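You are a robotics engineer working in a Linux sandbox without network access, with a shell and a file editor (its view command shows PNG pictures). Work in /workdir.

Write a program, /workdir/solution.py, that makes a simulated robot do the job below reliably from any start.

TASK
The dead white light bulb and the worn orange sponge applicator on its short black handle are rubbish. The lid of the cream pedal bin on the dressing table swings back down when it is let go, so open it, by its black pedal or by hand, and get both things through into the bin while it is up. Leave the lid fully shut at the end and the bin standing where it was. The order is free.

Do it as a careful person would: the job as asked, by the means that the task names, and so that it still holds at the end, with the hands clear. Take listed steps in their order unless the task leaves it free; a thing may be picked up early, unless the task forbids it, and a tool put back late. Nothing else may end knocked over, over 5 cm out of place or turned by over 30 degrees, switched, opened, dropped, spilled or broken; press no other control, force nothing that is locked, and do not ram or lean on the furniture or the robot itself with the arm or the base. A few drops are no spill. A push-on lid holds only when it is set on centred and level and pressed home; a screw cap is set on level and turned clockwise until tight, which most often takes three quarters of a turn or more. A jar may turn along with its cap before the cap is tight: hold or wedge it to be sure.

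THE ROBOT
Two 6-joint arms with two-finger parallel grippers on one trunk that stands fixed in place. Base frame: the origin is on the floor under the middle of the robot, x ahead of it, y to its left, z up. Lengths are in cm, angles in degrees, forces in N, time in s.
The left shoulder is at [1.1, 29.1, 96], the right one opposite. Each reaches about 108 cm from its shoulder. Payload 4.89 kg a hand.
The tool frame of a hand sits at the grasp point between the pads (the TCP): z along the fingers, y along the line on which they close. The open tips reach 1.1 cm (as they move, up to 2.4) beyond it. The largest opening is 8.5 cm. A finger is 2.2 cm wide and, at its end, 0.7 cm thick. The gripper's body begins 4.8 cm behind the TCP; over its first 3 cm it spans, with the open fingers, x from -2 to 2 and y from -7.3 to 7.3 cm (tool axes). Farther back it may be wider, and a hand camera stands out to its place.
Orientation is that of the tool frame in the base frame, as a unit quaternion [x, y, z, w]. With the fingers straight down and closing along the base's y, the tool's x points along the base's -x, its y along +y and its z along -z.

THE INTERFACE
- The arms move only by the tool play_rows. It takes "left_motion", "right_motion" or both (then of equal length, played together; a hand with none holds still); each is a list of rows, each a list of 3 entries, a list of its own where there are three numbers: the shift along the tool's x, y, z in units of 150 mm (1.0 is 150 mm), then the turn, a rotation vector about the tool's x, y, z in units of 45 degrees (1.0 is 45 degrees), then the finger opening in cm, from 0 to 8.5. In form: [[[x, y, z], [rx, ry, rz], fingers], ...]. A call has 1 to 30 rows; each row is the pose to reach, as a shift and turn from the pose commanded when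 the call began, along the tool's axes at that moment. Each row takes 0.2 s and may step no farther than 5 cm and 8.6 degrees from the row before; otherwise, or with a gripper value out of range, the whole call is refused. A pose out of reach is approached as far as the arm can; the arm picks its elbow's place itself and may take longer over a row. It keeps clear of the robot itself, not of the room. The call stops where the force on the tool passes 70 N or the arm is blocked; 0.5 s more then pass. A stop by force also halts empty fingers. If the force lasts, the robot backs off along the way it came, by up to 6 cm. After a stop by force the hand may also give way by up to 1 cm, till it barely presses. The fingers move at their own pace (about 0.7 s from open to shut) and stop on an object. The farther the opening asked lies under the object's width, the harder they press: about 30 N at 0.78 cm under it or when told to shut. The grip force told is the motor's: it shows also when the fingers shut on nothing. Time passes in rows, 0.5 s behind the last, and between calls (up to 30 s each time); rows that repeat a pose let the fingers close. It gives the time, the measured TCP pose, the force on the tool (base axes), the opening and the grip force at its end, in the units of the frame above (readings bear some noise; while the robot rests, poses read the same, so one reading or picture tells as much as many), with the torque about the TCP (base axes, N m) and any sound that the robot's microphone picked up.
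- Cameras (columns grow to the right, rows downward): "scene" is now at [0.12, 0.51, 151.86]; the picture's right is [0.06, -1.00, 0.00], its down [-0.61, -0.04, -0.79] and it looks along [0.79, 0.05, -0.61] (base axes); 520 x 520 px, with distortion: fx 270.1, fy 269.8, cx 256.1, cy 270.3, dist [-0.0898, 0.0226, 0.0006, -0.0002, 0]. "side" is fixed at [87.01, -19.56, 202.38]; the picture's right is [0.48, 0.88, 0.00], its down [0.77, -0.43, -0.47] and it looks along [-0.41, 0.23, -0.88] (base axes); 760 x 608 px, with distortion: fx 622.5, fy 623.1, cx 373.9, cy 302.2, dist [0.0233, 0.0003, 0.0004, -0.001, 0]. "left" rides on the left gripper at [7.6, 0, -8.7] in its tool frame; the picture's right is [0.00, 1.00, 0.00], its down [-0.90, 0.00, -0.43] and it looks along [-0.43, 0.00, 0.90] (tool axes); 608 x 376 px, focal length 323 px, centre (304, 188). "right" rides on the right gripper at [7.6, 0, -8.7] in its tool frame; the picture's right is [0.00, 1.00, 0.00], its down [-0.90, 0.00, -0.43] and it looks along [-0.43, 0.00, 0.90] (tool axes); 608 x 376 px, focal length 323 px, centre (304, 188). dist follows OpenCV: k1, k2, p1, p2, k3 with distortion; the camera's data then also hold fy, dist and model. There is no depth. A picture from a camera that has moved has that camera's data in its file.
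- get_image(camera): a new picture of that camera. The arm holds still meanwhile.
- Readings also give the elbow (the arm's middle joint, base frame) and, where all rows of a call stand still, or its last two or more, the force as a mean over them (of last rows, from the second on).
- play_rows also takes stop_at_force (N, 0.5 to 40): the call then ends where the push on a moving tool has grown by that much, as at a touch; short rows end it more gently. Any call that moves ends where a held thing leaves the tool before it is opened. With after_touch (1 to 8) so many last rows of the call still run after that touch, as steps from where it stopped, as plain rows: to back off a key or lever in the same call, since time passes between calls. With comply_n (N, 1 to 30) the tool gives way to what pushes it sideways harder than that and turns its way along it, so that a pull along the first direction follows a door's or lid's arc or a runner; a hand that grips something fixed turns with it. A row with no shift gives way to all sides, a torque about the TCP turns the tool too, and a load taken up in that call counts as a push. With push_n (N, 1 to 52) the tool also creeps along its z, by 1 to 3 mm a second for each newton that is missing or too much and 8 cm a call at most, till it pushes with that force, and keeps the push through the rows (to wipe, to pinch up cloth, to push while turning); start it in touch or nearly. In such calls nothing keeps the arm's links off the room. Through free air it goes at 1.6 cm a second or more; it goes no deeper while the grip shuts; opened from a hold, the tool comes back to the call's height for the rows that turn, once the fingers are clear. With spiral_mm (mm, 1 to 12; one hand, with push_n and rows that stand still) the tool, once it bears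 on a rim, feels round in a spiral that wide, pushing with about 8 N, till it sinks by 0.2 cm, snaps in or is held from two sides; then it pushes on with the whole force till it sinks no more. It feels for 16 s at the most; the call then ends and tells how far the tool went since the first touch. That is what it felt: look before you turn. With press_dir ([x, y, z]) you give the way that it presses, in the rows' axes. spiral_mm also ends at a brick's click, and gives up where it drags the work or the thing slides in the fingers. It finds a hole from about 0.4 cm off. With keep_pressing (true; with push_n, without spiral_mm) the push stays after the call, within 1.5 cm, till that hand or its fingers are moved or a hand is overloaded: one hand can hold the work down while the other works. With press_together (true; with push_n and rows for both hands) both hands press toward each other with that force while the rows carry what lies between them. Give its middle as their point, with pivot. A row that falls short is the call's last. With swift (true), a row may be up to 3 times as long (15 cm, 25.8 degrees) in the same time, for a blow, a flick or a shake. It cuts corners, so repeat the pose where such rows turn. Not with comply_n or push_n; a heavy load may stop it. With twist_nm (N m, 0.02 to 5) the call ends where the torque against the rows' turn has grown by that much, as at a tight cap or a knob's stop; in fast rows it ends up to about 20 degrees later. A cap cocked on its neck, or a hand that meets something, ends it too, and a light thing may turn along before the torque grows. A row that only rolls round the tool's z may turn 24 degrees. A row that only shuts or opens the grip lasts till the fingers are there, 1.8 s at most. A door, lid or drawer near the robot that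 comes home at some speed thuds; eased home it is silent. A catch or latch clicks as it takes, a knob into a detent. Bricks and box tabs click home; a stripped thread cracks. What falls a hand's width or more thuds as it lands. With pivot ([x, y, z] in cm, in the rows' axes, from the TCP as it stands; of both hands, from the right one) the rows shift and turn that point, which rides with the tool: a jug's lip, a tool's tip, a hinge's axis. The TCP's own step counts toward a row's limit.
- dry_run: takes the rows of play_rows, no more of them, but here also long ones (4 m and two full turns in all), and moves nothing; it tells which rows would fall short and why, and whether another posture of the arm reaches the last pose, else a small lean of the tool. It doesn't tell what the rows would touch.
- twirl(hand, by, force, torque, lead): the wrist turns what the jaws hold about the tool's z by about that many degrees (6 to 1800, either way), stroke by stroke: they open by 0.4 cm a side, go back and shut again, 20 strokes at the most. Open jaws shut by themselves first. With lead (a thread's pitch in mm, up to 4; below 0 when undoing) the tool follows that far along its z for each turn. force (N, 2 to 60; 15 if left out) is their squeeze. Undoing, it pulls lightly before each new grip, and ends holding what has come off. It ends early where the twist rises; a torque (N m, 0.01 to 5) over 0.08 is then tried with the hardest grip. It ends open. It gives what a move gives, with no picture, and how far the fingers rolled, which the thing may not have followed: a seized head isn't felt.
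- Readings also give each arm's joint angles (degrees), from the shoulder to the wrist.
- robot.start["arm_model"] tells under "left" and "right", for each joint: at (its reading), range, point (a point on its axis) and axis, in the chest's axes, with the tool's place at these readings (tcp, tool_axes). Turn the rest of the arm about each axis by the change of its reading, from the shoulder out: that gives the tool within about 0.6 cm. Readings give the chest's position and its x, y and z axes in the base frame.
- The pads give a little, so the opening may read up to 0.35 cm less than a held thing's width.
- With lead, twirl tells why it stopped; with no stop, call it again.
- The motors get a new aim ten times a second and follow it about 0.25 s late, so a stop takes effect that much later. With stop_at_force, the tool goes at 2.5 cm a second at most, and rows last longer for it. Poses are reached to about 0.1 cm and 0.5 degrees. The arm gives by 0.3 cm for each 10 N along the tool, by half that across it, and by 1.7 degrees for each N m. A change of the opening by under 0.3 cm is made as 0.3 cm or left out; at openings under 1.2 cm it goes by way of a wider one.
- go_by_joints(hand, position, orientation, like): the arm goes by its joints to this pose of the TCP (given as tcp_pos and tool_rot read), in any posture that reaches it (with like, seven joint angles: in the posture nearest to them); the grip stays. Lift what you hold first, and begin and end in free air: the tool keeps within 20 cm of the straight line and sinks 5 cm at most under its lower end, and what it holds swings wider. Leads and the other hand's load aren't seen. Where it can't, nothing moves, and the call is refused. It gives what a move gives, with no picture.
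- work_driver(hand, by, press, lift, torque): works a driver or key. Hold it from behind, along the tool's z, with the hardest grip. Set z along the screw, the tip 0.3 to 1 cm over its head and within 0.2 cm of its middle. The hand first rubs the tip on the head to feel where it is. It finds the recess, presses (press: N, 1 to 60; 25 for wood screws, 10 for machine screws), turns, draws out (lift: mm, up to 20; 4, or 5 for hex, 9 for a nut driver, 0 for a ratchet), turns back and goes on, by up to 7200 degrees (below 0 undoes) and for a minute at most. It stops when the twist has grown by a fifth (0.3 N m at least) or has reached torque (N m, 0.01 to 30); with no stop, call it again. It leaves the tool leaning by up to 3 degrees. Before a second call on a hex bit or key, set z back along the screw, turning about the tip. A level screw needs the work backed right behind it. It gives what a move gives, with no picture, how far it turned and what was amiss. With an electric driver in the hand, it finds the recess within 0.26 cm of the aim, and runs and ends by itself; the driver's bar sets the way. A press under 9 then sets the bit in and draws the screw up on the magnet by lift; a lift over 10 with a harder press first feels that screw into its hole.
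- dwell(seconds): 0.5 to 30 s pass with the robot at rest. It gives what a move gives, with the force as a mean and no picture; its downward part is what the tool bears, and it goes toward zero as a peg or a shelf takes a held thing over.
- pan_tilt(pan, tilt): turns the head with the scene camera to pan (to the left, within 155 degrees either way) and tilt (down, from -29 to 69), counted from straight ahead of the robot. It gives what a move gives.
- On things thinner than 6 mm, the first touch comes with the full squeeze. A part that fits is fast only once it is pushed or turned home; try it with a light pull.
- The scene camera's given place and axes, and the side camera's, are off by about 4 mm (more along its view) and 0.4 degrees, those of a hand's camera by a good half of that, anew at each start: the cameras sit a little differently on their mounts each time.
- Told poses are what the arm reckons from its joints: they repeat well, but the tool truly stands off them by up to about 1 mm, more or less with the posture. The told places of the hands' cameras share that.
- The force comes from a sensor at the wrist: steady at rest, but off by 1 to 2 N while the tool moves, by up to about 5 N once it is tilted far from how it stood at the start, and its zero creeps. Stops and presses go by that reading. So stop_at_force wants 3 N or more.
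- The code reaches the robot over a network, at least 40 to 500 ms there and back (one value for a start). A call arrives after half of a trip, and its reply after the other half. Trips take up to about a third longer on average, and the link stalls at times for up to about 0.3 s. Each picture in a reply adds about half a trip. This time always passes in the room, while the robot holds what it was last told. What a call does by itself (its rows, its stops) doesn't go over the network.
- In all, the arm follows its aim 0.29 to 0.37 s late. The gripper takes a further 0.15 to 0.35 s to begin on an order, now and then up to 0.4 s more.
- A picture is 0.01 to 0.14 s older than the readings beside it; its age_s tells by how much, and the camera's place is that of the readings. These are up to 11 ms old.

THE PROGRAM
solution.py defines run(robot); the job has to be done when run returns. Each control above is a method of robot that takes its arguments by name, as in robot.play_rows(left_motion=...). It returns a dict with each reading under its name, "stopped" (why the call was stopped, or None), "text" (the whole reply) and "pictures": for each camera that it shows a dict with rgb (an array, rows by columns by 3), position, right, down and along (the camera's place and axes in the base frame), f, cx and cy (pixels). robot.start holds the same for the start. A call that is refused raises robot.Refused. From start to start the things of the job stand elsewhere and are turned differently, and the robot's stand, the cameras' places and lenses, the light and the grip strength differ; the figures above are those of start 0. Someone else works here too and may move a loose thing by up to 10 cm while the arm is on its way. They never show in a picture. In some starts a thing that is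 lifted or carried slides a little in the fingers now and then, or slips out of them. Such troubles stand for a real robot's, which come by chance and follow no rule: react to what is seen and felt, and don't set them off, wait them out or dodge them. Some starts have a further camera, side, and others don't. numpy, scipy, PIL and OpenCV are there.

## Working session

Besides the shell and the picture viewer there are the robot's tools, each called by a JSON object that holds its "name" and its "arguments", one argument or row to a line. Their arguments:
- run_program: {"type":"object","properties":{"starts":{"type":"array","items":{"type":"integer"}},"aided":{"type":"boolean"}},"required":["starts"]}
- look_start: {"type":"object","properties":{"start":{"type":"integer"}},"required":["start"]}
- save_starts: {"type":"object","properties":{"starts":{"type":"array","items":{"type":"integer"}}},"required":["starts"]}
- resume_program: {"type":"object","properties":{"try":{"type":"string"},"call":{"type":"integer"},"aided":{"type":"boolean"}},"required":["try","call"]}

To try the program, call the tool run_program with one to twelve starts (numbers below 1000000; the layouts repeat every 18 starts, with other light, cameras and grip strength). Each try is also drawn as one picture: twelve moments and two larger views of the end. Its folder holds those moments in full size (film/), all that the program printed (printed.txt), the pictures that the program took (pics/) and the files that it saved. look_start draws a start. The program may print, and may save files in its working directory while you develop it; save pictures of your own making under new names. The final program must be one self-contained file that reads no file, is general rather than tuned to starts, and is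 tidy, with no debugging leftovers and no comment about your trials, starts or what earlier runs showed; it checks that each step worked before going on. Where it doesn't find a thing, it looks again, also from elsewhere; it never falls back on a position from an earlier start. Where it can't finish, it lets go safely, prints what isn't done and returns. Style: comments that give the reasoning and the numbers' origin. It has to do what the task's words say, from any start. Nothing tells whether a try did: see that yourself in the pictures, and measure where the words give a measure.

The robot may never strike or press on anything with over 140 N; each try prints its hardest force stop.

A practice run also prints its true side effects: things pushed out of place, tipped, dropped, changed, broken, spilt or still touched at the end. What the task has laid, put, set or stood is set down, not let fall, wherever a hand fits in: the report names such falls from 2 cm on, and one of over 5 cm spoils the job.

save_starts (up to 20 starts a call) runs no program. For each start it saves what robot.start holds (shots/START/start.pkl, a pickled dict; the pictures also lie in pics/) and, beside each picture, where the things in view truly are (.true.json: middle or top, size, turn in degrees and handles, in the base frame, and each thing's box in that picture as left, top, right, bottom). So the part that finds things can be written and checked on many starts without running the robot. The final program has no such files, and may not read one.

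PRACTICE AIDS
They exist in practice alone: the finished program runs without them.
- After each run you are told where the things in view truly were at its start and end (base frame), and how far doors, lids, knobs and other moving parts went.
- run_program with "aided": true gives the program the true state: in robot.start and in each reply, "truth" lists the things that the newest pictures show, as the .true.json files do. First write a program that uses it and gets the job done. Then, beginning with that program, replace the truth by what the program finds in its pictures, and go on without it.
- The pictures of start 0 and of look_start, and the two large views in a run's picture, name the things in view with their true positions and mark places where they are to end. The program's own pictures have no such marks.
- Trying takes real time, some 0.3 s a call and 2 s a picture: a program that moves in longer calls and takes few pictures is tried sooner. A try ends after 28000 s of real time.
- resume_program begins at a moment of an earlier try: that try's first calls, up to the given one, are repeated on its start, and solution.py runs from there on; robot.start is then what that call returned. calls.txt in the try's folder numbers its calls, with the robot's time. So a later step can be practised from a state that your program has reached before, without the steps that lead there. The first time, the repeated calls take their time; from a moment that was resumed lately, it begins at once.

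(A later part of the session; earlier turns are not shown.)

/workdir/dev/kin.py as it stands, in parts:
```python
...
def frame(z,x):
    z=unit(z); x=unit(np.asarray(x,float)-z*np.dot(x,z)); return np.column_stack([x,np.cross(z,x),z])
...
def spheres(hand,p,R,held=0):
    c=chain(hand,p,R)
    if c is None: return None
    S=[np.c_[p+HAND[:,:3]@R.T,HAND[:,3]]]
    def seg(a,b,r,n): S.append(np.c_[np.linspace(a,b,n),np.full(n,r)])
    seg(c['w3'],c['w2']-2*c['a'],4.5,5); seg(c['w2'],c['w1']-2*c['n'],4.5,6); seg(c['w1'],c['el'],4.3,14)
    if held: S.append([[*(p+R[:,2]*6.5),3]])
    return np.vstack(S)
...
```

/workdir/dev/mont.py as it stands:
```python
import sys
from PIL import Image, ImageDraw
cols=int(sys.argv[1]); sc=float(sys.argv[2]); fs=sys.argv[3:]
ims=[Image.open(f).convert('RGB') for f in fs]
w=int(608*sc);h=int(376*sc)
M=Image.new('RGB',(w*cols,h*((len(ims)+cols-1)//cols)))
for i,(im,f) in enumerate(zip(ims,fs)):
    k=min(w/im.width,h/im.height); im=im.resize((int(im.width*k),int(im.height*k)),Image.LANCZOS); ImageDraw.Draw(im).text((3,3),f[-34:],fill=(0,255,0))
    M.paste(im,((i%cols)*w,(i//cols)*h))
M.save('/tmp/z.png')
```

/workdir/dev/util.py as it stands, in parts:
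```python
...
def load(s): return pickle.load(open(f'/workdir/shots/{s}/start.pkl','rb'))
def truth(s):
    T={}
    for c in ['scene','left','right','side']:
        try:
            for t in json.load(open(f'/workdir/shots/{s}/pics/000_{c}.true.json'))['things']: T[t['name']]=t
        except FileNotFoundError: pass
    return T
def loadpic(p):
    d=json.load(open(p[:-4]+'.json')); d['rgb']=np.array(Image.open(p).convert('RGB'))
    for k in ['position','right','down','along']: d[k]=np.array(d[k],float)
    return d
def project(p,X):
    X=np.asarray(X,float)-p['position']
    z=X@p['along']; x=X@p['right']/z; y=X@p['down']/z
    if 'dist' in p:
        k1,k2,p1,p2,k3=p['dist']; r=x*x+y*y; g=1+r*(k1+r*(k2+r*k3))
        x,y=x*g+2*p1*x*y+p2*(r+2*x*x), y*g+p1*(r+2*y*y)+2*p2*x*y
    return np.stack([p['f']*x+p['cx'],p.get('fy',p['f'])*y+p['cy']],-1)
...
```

```bash
cd /workdir/dev; python3 -c "
from util import *
for s in [0,18,36,7,25,43,3,21,39]:
    d=load(s);T=truth(s);print(s,list(d['pictures']),d['left_tcp_pos'],d['left_tool_rot'],d['right_tcp_pos'],d['right_tool_rot'],[(t['centre'],t.get('size')) for n,t in T.items() if 'lid' not in n])
print([s for s in range(54) if 'side' not in load(s)['pictures']])
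print({tuple(np.round(load(s)[h+'_tool_rot'],1)) for s in range(54) for h in ['left','right']})
"; python3 mont.py 6 0.5 $(for s in $(seq 18 53); do echo ../shots/$s/pics/000_right.png; done)
```

```text
0 ['scene', 'right', 'left', 'side'] [35.09, 16.61, 145.97] [0.0, 1.0, 0.0, 0.0] [35.47, -15.72, 145.95] [0.0, 1.0, -0.001, 0.0] [([59.4, -18.2, 79.1], [3.6, 3.4, 6.1]), ([63.6, 6.0, 93.2], [25.0, 25.0, 34.5]), ([60.5, -28.4, 81.2], [5.8, 5.8, 10.5])]
18 ['scene', 'right', 'left', 'side'] [36.72, 12.41, 145.93] [0.001, 1.0, 0.001, 0.0] [36.75, -12.53, 145.92] [0.001, 1.0, 0.002, -0.002] [([59.4, -18.2, 79.1], [3.6, 3.4, 6.1]), ([63.6, 6.0, 93.2], [25.0, 25.0, 34.5]), ([60.5, -28.4, 81.2], [5.8, 5.8, 10.5])]
36 ['scene', 'right', 'left', 'side'] [36.5, 13.19, 145.94] [0.0, 1.0, 0.0, 0.0] [36.2, -14.21, 145.89] [0.002, 1.0, 0.0, -0.001] [([59.4, -18.2, 79.1], [3.6, 3.4, 6.1]), ([63.6, 6.0, 93.2], [25.0, 25.0, 34.5]), ([60.5, -28.4, 81.2], [5.8, 5.8, 10.5])]
7 ['scene', 'right', 'left', 'side'] [51.28, 28.18, 122.95] [0.0, 1.0, 0.0, 0.0] [30.19, -24.33, 146.02] [-0.001, 1.0, 0.0, 0.001] [([43.1, -26.6, 79.1], [3.6, 3.4, 6.1]), ([63.6, -1.9, 93.2], [25.0, 25.0, 34.5]), ([53.4, -46.6, 81.2], [5.8, 5.8, 10.5])]
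25 ['scene', 'right', 'left', 'side'] [51.28, 28.16, 122.91] [0.001, 1.0, 0.0, -0.001] [29.96, -24.61, 145.89] [-0.001, 1.0, -0.002, -0.001] [([43.1, -26.6, 79.1], [3.6, 3.4, 6.1]), ([63.6, -1.9, 93.2], [25.0, 25.0, 34.5]), ([53.4, -46.6, 81.2], [5.8, 5.8, 10.5])]
43 ['scene', 'right', 'left', 'side'] [51.27, 28.19, 122.96] [0.0, 1.0, 0.0, 0.0] [32.17, -21.76, 145.94] [0.001, 1.0, -0.001, -0.001] [([43.1, -26.6, 79.1], [3.6, 3.4, 6.1]), ([63.6, -1.9, 93.2], [25.0, 25.0, 34.5]), ([53.4, -46.6, 81.2], [5.8, 5.8, 10.5])]
3 ['scene', 'right', 'left', 'side'] [37.66, 9.43, 145.9] [0.0, 1.0, 0.0, 0.0] [32.71, -20.86, 148.38] [0.0, 1.0, 0.0, 0.002] [([47.9, -39.1, 79.1], [3.6, 3.4, 6.1]), ([60.1, 8.9, 93.2], [25.0, 25.0, 34.5]), ([60.5, -42.0, 81.2], [5.8, 5.8, 10.5])]
21 ['scene', 'right', 'left', 'side'] [36.48, 13.3, 145.9] [0.0, 1.0, 0.0, 0.0] [32.26, -21.55, 145.95] [0.001, 1.0, 0.0, 0.0] [([47.9, -39.1, 79.1], [3.6, 3.4, 6.1]), ([60.1, 8.9, 93.2], [25.0, 25.0, 34.5]), ([60.5, -42.0, 81.2], [5.8, 5.8, 10.5])]
39 ['scene', 'right', 'left', 'side'] [36.44, 13.35, 145.94] [0.0, 1.0, 0.0, -0.001] [32.86, -20.62, 145.94] [0.001, 1.0, 0.0, 0.0] [([47.9, -39.1, 79.1], [3.6, 3.4, 6.1]), ([60.1, 8.9, 93.2], [25.0, 25.0, 34.5]), ([60.5, -42.0, 81.2], [5.8, 5.8, 10.5])]
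[]
{(np.float64(0.0), np.float64(1.0), np.float64(0.0), np.float64(0.0))}
```

View /tmp/z.png

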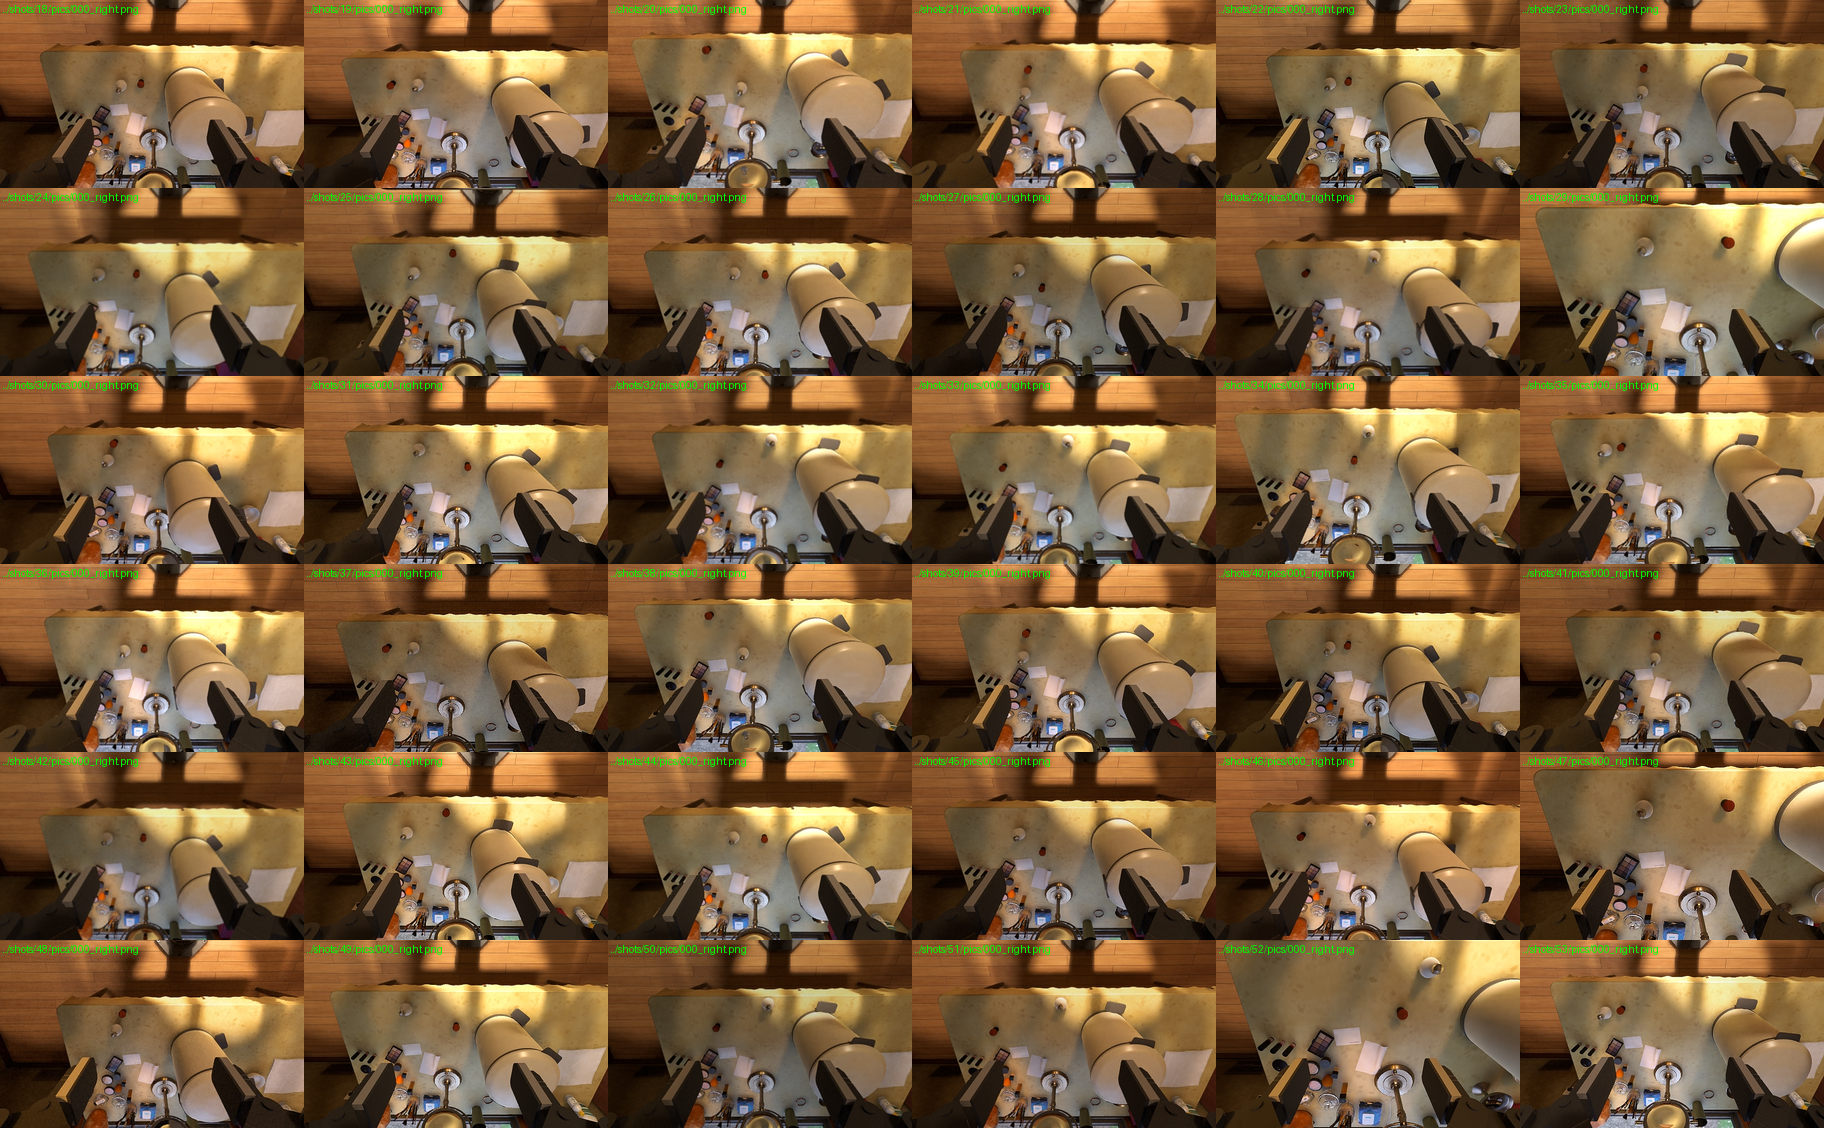

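```bash
cd /workdir/dev; cat > p1.py <<'E'
"""Put the dead light bulb and the sponge applicator into the pedal bin.

One hand holds the pedal down. The other picks each thing up, lowers it into the bin's mouth
and lets go. Then the pedal is eased up so that the lid settles shut.

Everything is found by laying its known shape over the pictures and scoring the contrast across
its outline, which hardly depends on light or colour cast. Every free move is first checked
with a ball model of the arms. Lengths are in cm, angles in degrees, all in the base frame.
"""
from collections import namedtuple

import cv2
import numpy as np
from scipy.ndimage import maximum_filter
from scipy.spatial.transform import Rotation

UP = np.array([0.0, 0.0, 1.0])

# Sizes of the furniture and the things, measured in calibrated pictures and by touch.
TABLE = 76.0                            # height of the table's top
BIN_RADIUS = 12.6                       # over the dark band at the rim
FOOT_TOP = TABLE + 2.7                  # upper edge of the dark band at the foot
BAND = TABLE + 34.55                    # middle of the rim's band, which is 0.9 high
RIM = TABLE + 35.0                      # top of the rim, and the height of the hinge and the tab
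LID_DOME = 3.0
LID_OPEN = 68.0                         # how far the pedal lifts the lid
TAB = (12.7, 14.7, 3.7)                 # inner radius, outer radius, half width
PEDAL = (12.9, 17.9, 4.7)
PEDAL_TOP = TABLE + 4.3
PEDAL_TRAVEL = 3.0

# The pedal and the lid's tab lie towards `front`, the hinge opposite. `centre` has z = 0.
Bin = namedtuple("Bin", "centre front")

# A thing is a row of balls (distance along its axis, radius). The first is its round end, by
# which it is found: the bulb's globe, the sponge's head. `upright` is the z of the axis and
# `stands` the height of the round end's centre over the table when the thing stands.
Kind = namedtuple("Kind", "name balls upright stands")
BULB = Kind("light bulb", np.array([[0, 2.87], [2.0, 2.3], [3.6, 1.8], [5.2, 1.35], [6.3, 1.3]]),
            1, 2.85)
SPONGE = Kind("sponge applicator", np.array([[0, 1.73], [1.8, 1.4], [3.1, 1.4]]), -1, 4.4)
Thing = namedtuple("Thing", "kind centre axis score")


class GiveUp(Exception):
    """A step can't be done; the text says which."""


def unit(v):
    v = np.asarray(v, float)
    return v / np.maximum(np.linalg.norm(v, axis=-1, keepdims=True), 1e-9)


def heading(degrees):
    """Level unit vectors at these angles from the base's x."""
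    a = np.radians(degrees)
    return np.stack([np.cos(a), np.sin(a), np.zeros_like(a)], -1)


def level(v):
    return v * [1, 1, 0]


def bearing(v):
    return np.degrees(np.arctan2(v[..., 1], v[..., 0]))


def grid(centre, half, step):
    """Level grid of points round `centre`; `half` is one half width, or two for x and y."""
    x, y = (np.arange(-h, h + step / 2, step) for h in np.broadcast_to(half, 2))
    return centre + np.stack(np.meshgrid(x, y, [0.0], indexing="ij"), -1)[:, :, 0]


E
cat > p2.py <<'E'
# ---------------------------------------------------------------------------------- seeing

# The open fingers in a hand camera's picture: the left one's outline, in pixels, with a margin.
FINGER_OUTLINE = np.array([[152, 228], [200, 228], [202, 290], [165, 345], [175, 376], [0, 376],
                           [0, 325], [95, 305]])
# The search covers what the arms can reach of the table.
SEARCH_CENTRE, SEARCH_HALF = np.array([65.0, 0.0, 0.0]), (35, 75)


class View:
    """A picture that is read at points in space. Its values are logarithms of the colours, so a
    difference is a contrast whatever the exposure; they are NaN where nothing can be seen."""

    def __init__(self, picture, from_hand):
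        self.picture = picture
        self.position = np.array(picture["position"], float)
        self.axes = np.array([picture[k] for k in ("right", "down", "along")], float)
        # The blur and the offset of 8 keep grain in dark places from counting as contrast.
        self.colours = np.log(cv2.GaussianBlur(picture["rgb"].astype(np.float32), (0, 0), 0.7) + 8)
        if from_hand:
            mask = np.zeros(self.colours.shape[:2], np.uint8)
            for outline in (FINGER_OUTLINE, FINGER_OUTLINE * [-1, 1] + [mask.shape[1], 0]):
                cv2.fillPoly(mask, [outline.astype(np.int32)], 1)
            self.colours[mask > 0] = np.nan

    def pixels(self, points):
        p = self.picture
        x, y, z = np.moveaxis(((points - self.position) @ self.axes.T).astype(np.float32), -1, 0)
        z = np.maximum(z, 1e-2)
        x, y = np.clip(x / z, -3, 3), np.clip(y / z, -3, 3)
        if "dist" in p:
            k1, k2, p1, p2, k3 = map(float, p["dist"])
            r2 = x * x + y * y
            gain = 1 + r2 * (k1 + r2 * (k2 + r2 * k3))
            x, y = (x * gain + 2 * p1 * x * y + p2 * (r2 + 2 * x * x),
                    y * gain + 2 * p2 * x * y + p1 * (r2 + 2 * y * y))
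        # The centre is given from the picture's corner; OpenCV counts from the first pixel's middle.
        return (float(p["f"]) * x + float(p["cx"]) - 0.5,
                float(p.get("fy", p["f"])) * y + float(p["cy"]) - 0.5)

    def read(self, points):
        """Log red, green and blue at the points (..., 3)."""
        count = points[..., 0].size
        # cv2.remap wants maps of under 32768 rows and columns.
        u, v = (np.resize(c, (count // 1024 + 1, 1024)) for c in self.pixels(points))
        values = cv2.remap(self.colours, u, v, cv2.INTER_LINEAR, borderValue=(np.nan,) * 3)
        return values.reshape(-1, 3)[:count].reshape(points.shape)

    def pixel_size(self, points):
        """Width of a pixel at the points' distance, shaped (..., 1)."""
        return np.linalg.norm(points - self.position, axis=-1, keepdims=True) / self.picture["f"]

    def behind_bin(self, points, centre):
        """Whether the bin's body stands between the camera and the points."""
        ray = self.position - points
        # Only the stretch of the ray that runs under the rim can be blocked.
        under_rim = np.clip((RIM - points[..., 2]) / np.maximum(ray[..., 2], 1e-6), 0, 1)
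        ray, to_centre = level(ray), level(centre - points)
        nearest = np.clip((ray * to_centre).sum(-1) / ((ray * ray).sum(-1) + 1e-6), 0, under_rim)
        return np.linalg.norm(to_centre - nearest[..., None] * ray, axis=-1) < BIN_RADIUS - 0.2


def vote(contrast, scale):
    """Mean vote (-1 to 1) over the last axis. A contrast of `scale` counts nearly in full and a
    larger one no more, so that a whole faint outline beats part of a strong one. What is out of
    sight votes 0."""
    return np.nan_to_num(np.tanh(contrast / scale)).mean(-1)


def band_score(view, centres):
    """How well the bin's two dark bands show, on the side that faces the camera."""
    out = heading(bearing(view.position - centres)[..., None] + np.linspace(-60, 60, 13))
    ring = centres[..., None, :] + out * BIN_RADIUS
    # Up and inward is square to a line of sight that comes down from outside.
    across = unit(UP - out)

    def red(height, aside):
        return view.read(ring + height * UP + aside * across)[..., 0]

    rim = np.minimum(red(BAND, 0.8), red(BAND, -0.8)) - red(BAND, 0)
    foot = red(FOOT_TOP, 0.9) - red(FOOT_TOP, -0.2)
    return (vote(rim, 0.3) + vote(foot, 0.4)) / 2


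def pedal_score(view, centres, fronts):
    """How well the dark pedal and the dark tab over it show against what lies round them."""
    centres, fronts = centres[..., None, :], fronts[..., None, :]
    score = 0
    for (inner, outer, half), height in ((PEDAL, PEDAL_TOP), (TAB, RIM)):
        # Rows: radius and sideways place of an edge point, then the same for its outward normal.
        edge = np.array([[outer, s, 1, 0] for s in np.linspace(1 - half, half - 1, 6)]
                        + [[r, s * half, 0, s] for r in np.linspace(inner + 0.5, outer - 0.7, 4)
                           for s in (-1, 1)])
        axes = np.concatenate([fronts, np.cross(UP, fronts)], -2)
        points, normals = centres + height * UP + edge[:, :2] @ axes, edge[:, 2:] @ axes
        gap = normals * (0.15 + 2 * view.pixel_size(points))
        contrast = (view.read(points + gap) - view.read(points - gap))[..., 0]
        contrast[view.behind_bin(points, centres)] = np.nan
        score = score + vote(contrast, 0.5) / 2
    return score


def find_bin(views):
    """The shut bin's place and the way its pedal points, or None."""
    places = grid(SEARCH_CENTRE, SEARCH_HALF, 0.5)
    # Each camera may be off by a grid step, so each votes with its best within that step.
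    bands = sum(maximum_filter(band_score(v, places), 3) for v in views)
    centre = places.reshape(-1, 3)[bands.argmax()]
    places = grid(centre, 1.0, 0.25).reshape(-1, 1, 3)
    fronts = heading(np.arange(0, 360, 2.0))[None]
    bands = np.array([band_score(v, places) for v in views])
    pedals = np.array([pedal_score(v, places, fronts) for v in views])
    i, j = np.unravel_index((bands + pedals).sum(0).argmax(), pedals.shape[1:])
    DEBUG.append((bands[:, i, 0].round(2), pedals[:, i, j].round(2)))
    if bands[:, i].max() < 0.0 or pedals[:, i, j].max() < 0.0:
        return None
    return Bin(places[i, 0], fronts[0, j])


DEBUG = []
E
cat > tb.py <<'E'
exec(open('p1.py').read()+open('p2.py').read())
from util import load,truth,loadpic
import time
for s in range(54):
    d=load(s);T=truth(s);t=time.time()
    views=[View(d['pictures'][c],c!='scene') for c in ['scene','left','right']]
    b=find_bin(views);B=T['pedal bin']
    print(s,(b.centre[:2]-B['centre'][:2]).round(1),round((bearing(b.front)-B['yaw']+90+180)%360-180,1),*DEBUG[-1],round(time.time()-t,1))
for f in ['002_left','005_left']:
    b=find_bin([View(loadpic('/workdir/runs/002_start0/pics/'+f+'.png'),True)]);print(b.centre,bearing(b.front),DEBUG[-1])
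E
python3 tb.py
```

```text
0 [0.1 0. ] -1.0 [0.72 0.71 0.67] [0.63 0.79 0.69] 0.9
1 [0.1 0.2] -2.0 [0.65 0.72 0.61] [0.73 0.87 0.74] 0.9
2 [0.2 0.1] 0.0 [0.33 0.39 0.58] [0.85 0.7  0.83] 0.8
3 [ 0.1 -0.4] 0.0 [0.75 0.24 0.75] [0.72 0.88 0.89] 1.0
4 [ 0.1 -0.2] -2.0 [0.71 0.53 0.46] [0.51 0.89 0.88] 1.3
5 [-0.2 -0.2] 0.0 [0.47 0.26 0.69] [0.73 0.43 0.83] 0.8
6 [0.1 0. ] 0.0 [0.73 0.7  0.71] [0.64 0.83 0.75] 0.7
7 [-0.1 -0.1] 0.0 [0.41 0.64 0.61] [0.71 0.36 0.83] 0.9
8 [ 0.3 -0.1] 0.0 [0.68 0.61 0.27] [0.51 0.83 0.77] 0.9
9 [-0.2 -0.1] -1.0 [0.35 0.53 0.46] [0.55 0.72 0.64] 0.9
10 [ 0.1 -0.1] -1.0 [0.82 0.74 0.61] [0.7  0.64 0.65] 0.9
11 [-0.  -0.3] 0.0 [0.61 0.53 0.65] [0.83 0.87 0.67] 0.9
12 [0.2 0.4] -1.0 [0.34 0.74 0.61] [0.5  0.86 0.51] 0.8
13 [0.3 0.2] 0.0 [0.77 0.55 0.41] [0.77 0.71 0.87] 0.8
14 [-0.2  0.2] 1.0 [0.83 0.61 0.76] [0.74 0.83 0.63] 0.8
15 [0.1 0.3] 0.0 [-0.04  0.56  0.65] [0.58 0.72 0.77] 0.8
16 [-0.1  0.1] -1.0 [0.72 0.21 0.59] [0.76 0.76 0.56] 0.8
17 [0.1 0.3] 1.0 [0.73 0.62 0.72] [0.78 0.92 0.85] 0.7
18 [ 0.1 -0.2] -1.0 [0.59 0.62 0.53] [0.61 0.55 0.68] 0.8
19 [-0.2  0.2] 0.0 [0.3  0.61 0.39] [0.55 0.87 0.76] 0.8
20 [0.2 0.3] 0.0 [0.81 0.39 0.35] [0.79 0.72 0.6 ] 0.8
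21 [ 0.1 -0.2] 0.0 [0.56 0.11 0.47] [0.58 0.81 0.85] 0.9
22 [-0.2  0. ] 0.0 [0.67 0.63 0.64] [0.59 0.81 0.81] 0.9
23 [0.3 0.5] 0.0 [0.78 0.37 0.8 ] [0.72 0.76 0.85] 0.8
24 [-0.2 -0.2] 0.0 [0.71 0.66 0.51] [0.71 0.82 0.44] 0.9
25 [0.4 0.1] 0.0 [0.77 0.53 0.5 ] [0.73 0.38 0.82] 0.8
26 [0.  0.4] 0.0 [0.66 0.7  0.65] [0.81 0.74 0.79] 0.9
27 [-0.2 -0.3] -1.0 [0.74 0.51 0.43] [0.66 0.77 0.64] 0.8
28 [-0.2 -0.1] -1.0 [0.74 0.71 0.38] [0.64 0.82 0.54] 0.8
29 [-0.  -0.1] 0.0 [0.64 0.56 0.38] [0.78 0.89 0.  ] 0.8
30 [ 0.2 -0.1] 1.0 [-0.18  0.7   0.56] [0.58 0.67 0.41] 0.9
31 [ 0.1 -0.1] 0.0 [0.81 0.44 0.48] [0.64 0.9  0.88] 0.8
32 [0.3 0.2] 1.0 [0.53 0.41 0.07] [0.46 0.89 0.84] 0.8
33 [-0.2  0.3] 0.0 [0.73 0.71 0.58] [0.55 0.81 0.46] 0.9
34 [-0.1 -0.2] 1.0 [0.78 0.75 0.53] [0.79 0.7  0.63] 1.0
35 [0.4 0.1] 1.0 [0.85 0.62 0.31] [0.72 0.86 0.88] 0.9
36 [0.4 0. ] -1.0 [0.77 0.44 0.56] [0.61 0.79 0.6 ] 0.8
37 [-0.2 -0.3] 0.0 [0.6  0.59 0.53] [0.86 0.81 0.66] 1.5
38 [ 0.  -0.2] 2.0 [-0.28  0.56  0.7 ] [0.7  0.62 0.81] 0.9
39 [0.4 0.1] 0.0 [-0.24  0.52  0.59] [0.47 0.71 0.88] 0.7
40 [-0.2  0.2] -2.0 [0.85 0.67 0.69] [0.66 0.9  0.71] 0.9
41 [0. 0.] 0.0 [0.57 0.51 0.61] [0.72 0.67 0.85] 0.9
42 [-0.2  0. ] 0.0 [0.74 0.75 0.6 ] [0.66 0.89 0.79] 0.9
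43 [-0.1 -0.1] 0.0 [0.52 0.66 0.71] [0.79 0.27 0.72] 0.8
44 [0.  0.2] 0.0 [0.62 0.63 0.68] [0.48 0.8  0.84] 0.8
45 [-0.2 -0.1] -1.0 [0.74 0.54 0.85] [0.73 0.82 0.68] 0.8
46 [-0.2 -0.4] -1.0 [0.02 0.72 0.48] [0.54 0.83 0.57] 0.8
47 [ 0.2 -0.1] 0.0 [0.66 0.53 0.41] [0.65 0.9  0.  ] 0.8
48 [-0.3 -0.1] -1.0 [0.41 0.47 0.58] [0.58 0.55 0.67] 0.8
49 [ 0.1 -0.1] 0.0 [-0.01  0.47  0.84] [0.62 0.73 0.83] 0.8
50 [ 0.  -0.1] 1.0 [0.14 0.47 0.57] [0.4  0.64 0.85] 0.9
51 [0.3 0. ] 0.0 [0.85 0.34 0.73] [0.68 0.79 0.84] 0.8
52 [ 0.4 -0.2] 1.0 [0.66 0.56 0.37] [0.57 0.8  0.  ] 0.9
53 [-0.1  0.1] 1.0 [-0.21  0.56  0.64] [0.62 0.81 0.85] 0.8
[63.5  5.5  0. ] 100.0 (array([0.7], dtype=float32), array([0.65], dtype=float32))
[63.5  5.5  0. ] 100.0 (array([0.32], dtype=float32), array([0.29], dtype=float32))
```

```bash
cd /workdir/dev; python3 - <<'E'
s=open('p1.py').read()
a=s.index('# A thing is a row'); b=s.index('class GiveUp')
s=s[:a]+'''# A thing is a row of balls (distance along its axis, radius). The first `body` of them are the
# body, which starts with a round end: the bulb's globe, the sponge's head. The rest are the stem:
# the cap, the handle. A cue weighs log red, green and blue so that the part's usual contrast to
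# the yellowish cloth comes out at 1 or more. `upright` is the z of the axis, and `stands` the
# height of the round end's centre over the table, when the thing stands.
Kind = namedtuple("Kind", "name balls body body_cue stem_cue upright stands")
BULB = Kind("light bulb", np.array([[0, 2.87], [2.0, 2.3], [3.6, 1.8], [5.3, 1.35], [6.3, 1.3]]), 3,
            body_cue=(0, 0, 6.0), stem_cue=(-2.0, -2.0, 0), upright=1, stands=2.85)
SPONGE = Kind("sponge applicator", np.array([[0, 1.73], [1.9, 1.4], [3.1, 1.4]]), 1,
              body_cue=(2.0, -2.0, 0), stem_cue=(-1.2, 0, 0), upright=-1, stands=4.4)
Thing = namedtuple("Thing", "kind centre axis score")


'''+s[b:]
open('p1.py','w').write(s)
E
cat > p3.py <<'E'
def ball_outlines(view, centres, radii, count):
    """Points round each ball's outline as the camera sees it, and their outward normals."""
    ray = unit(centres - view.position)
    across = unit(np.cross(ray, view.axes[1]))
    turn = heading(np.arange(count) * 360 / count)
    normals = turn[:, :1] * across[..., None, :] + turn[:, 1:2] * np.cross(ray, across)[..., None, :]
    return centres[..., None, :] + normals * np.reshape(radii, (-1, 1, 1)), normals


def edge_contrast(view, points, normals):
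    """Log colour just inside an outline less that just outside."""
    gap = normals * (0.15 + 1.2 * view.pixel_size(points))
    return view.read(points - gap) - view.read(points + gap)


def round_end_score(view, kind, centres):
    points, normals = ball_outlines(view, centres, kind.balls[0, 1], 16)
    return vote(edge_contrast(view, points, normals) @ kind.body_cue, 1)


def shape_evidence(view, kind, centres, axes):
    """For poses (n, 3) of a thing: the outline's length in sight and its votes' sum, each for the
    body and the stem, shaped (n, 2)."""
    along, radii = kind.balls.T
    is_stem = np.arange(len(radii)) >= kind.body
    balls = centres[:, None] + along[:, None] * axes[:, None]
    points, normals = ball_outlines(view, balls, radii, 24)
    # A point is no edge where it lies over another ball of its own part, or behind any ball.
    rays, to_balls = unit(points - view.position), balls - view.position
    depth = np.linalg.norm(to_balls, axis=-1)
    miss = depth[:, None, None] ** 2 - np.einsum("nkpi,nji->nkpj", rays, to_balls) ** 2
    covers = (is_stem[:, None] == is_stem) | (depth[:, None, :] < depth[:, :, None])
    covers &= ~np.eye(len(radii), dtype=bool)
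    covered = ((miss < radii ** 2) & covers[:, :, None]).any(-1)
    cues = np.where(is_stem[:, None], kind.stem_cue, kind.body_cue)
    votes = np.tanh(np.einsum("nkpi,ki->nkp", edge_contrast(view, points, normals), cues))
    lengths = (~covered & ~np.isnan(votes)) * radii[:, None] * 2 * np.pi / 24
    parts = np.stack([~is_stem, is_stem], 1)
    return lengths.sum(-1) @ parts, (lengths * np.nan_to_num(votes)).sum(-1) @ parts


def fit_thing(views, kind, centre, axes):
    """The best of the poses that have their round end near `centre` and one of these axes."""
    axis = None
    for half, step in ((0, 1), (0.6, 0.15), (0, 1)):
        places = grid(centre, half, step).reshape(-1, 3)
        turns = axes if half == 0 else axis[None]
        places, turns = np.repeat(places, len(turns), 0), np.tile(turns, (len(places), 1))
        length, votes = np.sum([shape_evidence(v, kind, places, turns) for v in views], 0)
        # An outline that is really there votes near 1 and one that isn't near 0, so each cm of it
        # speaks for the pose only by what it has over 0.4.
        evidence = (votes - 0.4 * length).sum(-1)
        best = evidence.argmax()
        centre, axis = places[best], turns[best]
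    return Thing(kind, centre, axis, (evidence[best] / len(views), *(votes[best] / (length[best] + 1e-6)), *length[best] / len(views)))


def thing_candidates(views, kind, places):
    """Poses that the thing may have, standing or lying, with its round end over one of `places`."""
    first, last = kind.balls[0], kind.balls[-1]
    # Lying, it rests on its round end and on the end of its thinner stem.
    slope = (last[1] - first[1]) / last[0]
    lying = heading(np.arange(0, 360, 7.5)) * np.sqrt(1 - slope ** 2) + slope * UP
    found = []
    for height, axes in ((kind.stands, kind.upright * UP[None]), (first[1], lying)):
        centres = level(places) + (TABLE + height) * UP
        scores = sum(maximum_filter(round_end_score(v, kind, centres), 2) for v in views)
        peaks = (scores == maximum_filter(scores, 7)) & (scores > 0)
        for i in np.argsort(-scores[peaks])[:6]:
            found.append(fit_thing(views, kind, centres[peaks][i], axes))
    return sorted(found, key=lambda thing: -thing.score[0])


E
cat > tt.py <<'E'
exec(open('p1.py').read()+open('p2.py').read()+open('p3.py').read())
from util import load,truth,loadpic
import time
N={'light bulb':'warm white light bulb','sponge applicator':'sponge applicator'}
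for s in range(0,54,2):
    d=load(s);T=truth(s);t=time.time()
    views=[View(d['pictures'][c],c!='scene') for c in ['scene','left','right']]
    o=f'{s:2d} '
    for k in (BULB,SPONGE):
        C=thing_candidates(views,k,grid(SEARCH_CENTRE,SEARCH_HALF,0.5)); q=np.array(T[N[k.name]]['centre'][:2])
        good=[c for c in C if np.linalg.norm(c.centre[:2]-q)<4]; bad=[c for c in C if np.linalg.norm(c.centre[:2]-q)>=4]
        g=good[0] if good else None
        o+= (f"{(g.centre[:2]-q).round(1)} {g.axis[2]:.0f} {np.round(g.score[:3],2)}" if g else 'MISS')+f" bad {bad[0].centre[:2].round()} {np.round(bad[0].score[:3],1)} | "
    print(o,round(time.time()-t,1))
E
python3 tt.py
```

```text
 0 [-0.1  0.3] 1 [3.91 0.57 0.52] bad [ 77. -40.] [5.2 0.6 0.7] | [-0.4  0.2] -1 [6.84 0.85 0.77] bad [ 96. -40.] [1.  0.5 0.4] |  1.7
 2 [0.2 0.2] 1 [3.98 0.63 0.42] bad [ 93. -12.] [9.6 0.7 0.7] | [-0.2  0.5] -1 [6.46 0.82 0.74] bad [ 90. -45.] [2.4 0.4 0.7] |  1.8
 4 [ 0.1 -0.1] 1 [5.93 0.63 0.61] bad [ 75. -31.] [5.8 0.6 0.5] | [-0.3  0.2] -1 [6.36 0.8  0.75] bad [ 97. -42.] [0.3 0.5 0.3] |  1.7
 6 [0. 0.] 1 [6.84 0.65 0.68] bad [ 80. -41.] [6.  0.7 0.5] | [-0.2  0.1] -1 [6.02 0.81 0.7 ] bad [100. -50.] [1.7 0.3 0.7] |  1.8
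 8 [0.1 0.1] 1 [5.04 0.61 0.57] bad [ 79. -36.] [7.4 0.7 0.6] | [-0.4  0.1] -1 [6.83 0.84 0.78] bad [100. -45.] [2.1 0.4 0.6] |  1.8
10 [-0.1 -0.2] 1 [5.65 0.63 0.61] bad [100.  -7.] [6.6 0.7 0.4] | [-0.3  0. ] -1 [8.43 0.89 0.89] bad [100. -40.] [2.9 0.4 0.8] |  1.7
12 [0.3 0.5] 1 [7.34 0.75 0.57] bad [88. 38.] [5.8 0.8 0.3] | [0.1 0.5] -1 [6.11 0.79 0.74] bad [ 96. -45.] [1.7 0.4 0.6] |  1.8
14 [-0.4  0.1] 1 [10.63  0.84  0.76] bad [ 77. -45.] [5.6 0.7 0.9] | [-0.6  0.3] -1 [8.26 0.89 0.9 ] bad [ 95. -44.] [2.6 0.3 0.7] |  1.7
16 [-0.2  0. ] 1 [8.1  0.82 0.55] bad [ 70. -36.] [4.  0.6 0.5] | [-0.6  0.2] -1 [5.04 0.75 0.63] bad [ 91. -45.] [2.1 0.3 0.8] |  1.6
18 [-0.1 -0.2] 1 [2.85 0.47 0.58] bad [ 74. -32.] [5.2 0.7 0.2] | [-0.4  0.2] -1 [6.49 0.82 0.76] bad [ 95. -39.] [1.3 0.4 0.6] |  1.7
20 [0.  0.7] 1 [2.39 0.58 0.35] bad [ 72. -44.] [5.  0.6 0.8] | [-0.4  1.1] -1 [6.54 0.82 0.76] bad [ 89. -43.] [1.1 0.5 0.5] |  1.7
22 [-0.   0.3] 1 [1.27 0.48 0.4 ] bad [ 89. -42.] [4.9 0.6 0.8] | [-0.4  0.3] -1 [6.29 0.79 0.78] bad [ 95. -39.] [2.2 0.4 0.7] |  1.6
24 [-0.5 -0.1] 1 [3.32 0.57 0.45] bad [63.  7.] [4.9 0.7 0.4] | [-0.9  0.1] -1 [6.78 0.83 0.78] bad [100. -51.] [0.6 0.3 0.6] |  1.7
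26 [-0.1  0.6] 1 [3.75 0.6  0.45] bad [58.  9.] [6.8 0.7 0.4] | [-0.2  0.4] -1 [6.98 0.86 0.77] bad [100. -44.] [1.9 0.3 0.7] |  1.6
28 [-0.2 -0. ] 1 [7.13 0.75 0.56] bad [ 79. -31.] [6.3 0.6 0.8] | [-0.5  0.4] -1 [7.59 0.85 0.83] bad [100. -40.] [1.4 0.4 0.6] |  1.7
30 [-0.2 -0. ] 1 [6.6  0.76 0.48] bad [88. 36.] [5.2 0.7 0.4] | [-0.4  0.1] -1 [5.16 0.76 0.62] bad [ 95. -45.] [1.9 0.4 0.7] |  1.7
32 [0.  0.1] 1 [3.67 0.61 0.43] bad [ 75. -37.] [ 4.1  0.7 -0. ] | [-0.2  0.5] -1 [5.29 0.74 0.68] bad [ 97. -47.] [-0.1  0.4  0.3] |  1.6
34 [-0.4  0.1] 1 [9.37 0.86 0.57] bad [ 72. -45.] [5.4 0.6 0.8] | [-0.9  0.2] -1 [7.61 0.87 0.85] bad [ 90. -45.] [2.1 0.4 0.7] |  1.7
36 [0.2 0.3] 1 [4.32 0.55 0.6 ] bad [ 75. -31.] [5.4 0.6 0.7] | [-0.   0.4] -1 [6.4  0.82 0.73] bad [ 95. -39.] [1.1 0.4 0.6] |  1.7
38 [-0.4 -0.1] 1 [4.39 0.56 0.59] bad [ 89. -66.] [5.5 0.6 0.7] | [-0.7  0.1] -1 [5.56 0.77 0.67] bad [ 98. -39.] [1.4 0.4 0.8] |  1.7
40 [0.  0.3] 1 [6.38 0.6  0.73] bad [ 74. -30.] [5.5 0.6 0.6] | [-0.3  0.5] -1 [5.94 0.78 0.72] bad [ 95. -40.] [2.2 0.4 0.7] |  1.7
42 [0.  0.4] 1 [2.26 0.51 0.44] bad [ 79. -40.] [5.8 0.6 0.6] | [-0.7  0.4] -1 [6.56 0.82 0.78] bad [100. -49.] [0.6 0.4 0.5] |  1.7
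44 [-0.1  0.2] 1 [5.6  0.66 0.54] bad [58. 10.] [6.9 0.7 0.4] | [-0.2  0.1] -1 [5.03 0.76 0.61] bad [100. -45.] [1.7 0.3 0.7] |  1.8
46 [-0.4 -0.2] 1 [3.08 0.54 0.48] bad [ 79. -31.] [5.3 0.6 0.7] | [-0.6  0.2] -1 [7.54 0.84 0.84] bad [100. -40.] [1.4 0.5 0.6] |  1.8
48 [-0.5  0.1] 1 [2.18 0.59 0.41] bad [88. 37.] [6.  0.7 0.4] | [-0.9  0.1] -1 [3.42 0.74 0.67] bad [ 95. -45.] [1.  0.4 0.6] |  1.7
50 [ 0.1 -0.2] 1 [4.97 0.59 0.6 ] bad [ 75. -36.] [ 2.8  0.7 -0.1] | [-0.1  0.2] -1 [2.74 0.61 0.48] bad [ 96. -46.] [-0.9  0.4  0.2] |  1.8
52 [-0.1 -0.2] 1 [8.19 0.89 0.47] bad [ 70. -36.] [4.1 0.6 0.4] | [-0.2 -0. ] -1 [6.92 0.84 0.77] bad [ 90. -44.] [0.4 0.5 0.4] |  1.6
```

```bash
cd /workdir/dev; cat > a.py <<'E'
from kin import *
def draw(f,hand,crop,sc):
    p=loadpic(f[0]); h=loadpic(f[1])
    y=h['right']; z=0.903*h['along']-0.429*h['down']; R=frame(z,np.cross(y,z)); tcp=h['position']-R@[7.6,0,-8.7]
    im=cv2.resize((255*(p['rgb']/255.)**.6).astype(np.uint8),None,fx=sc,fy=sc,interpolation=cv2.INTER_CUBIC)
    for s in spheres(hand,tcp,R):
        uv=project(p,s[:3])*sc; r=s[3]*p['f']/((s[:3]-p['position'])@p['along'])*sc
        cv2.circle(im,(int(uv[0]),int(uv[1])),int(r),(0,255,0),1)
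    return im[int(crop[1]*sc):int(crop[1]*sc)+700,int(crop[0]*sc):int(crop[0]*sc)+700]
r='/workdir/runs/003_start0/pics/'
A=[draw((r+'034_side.png',r+'033_right.png'),'right',(130,100),2),draw((r+'035_scene.png',r+'033_right.png'),'right',(170,70),3),draw(('/workdir/shots/7/pics/000_side.png','/workdir/shots/7/pics/000_right.png'),'right',(410,0),2)]
Image.fromarray(np.hstack(A)).save('/tmp/z.png')
E
python3 a.py
```

```text
(no output)
```

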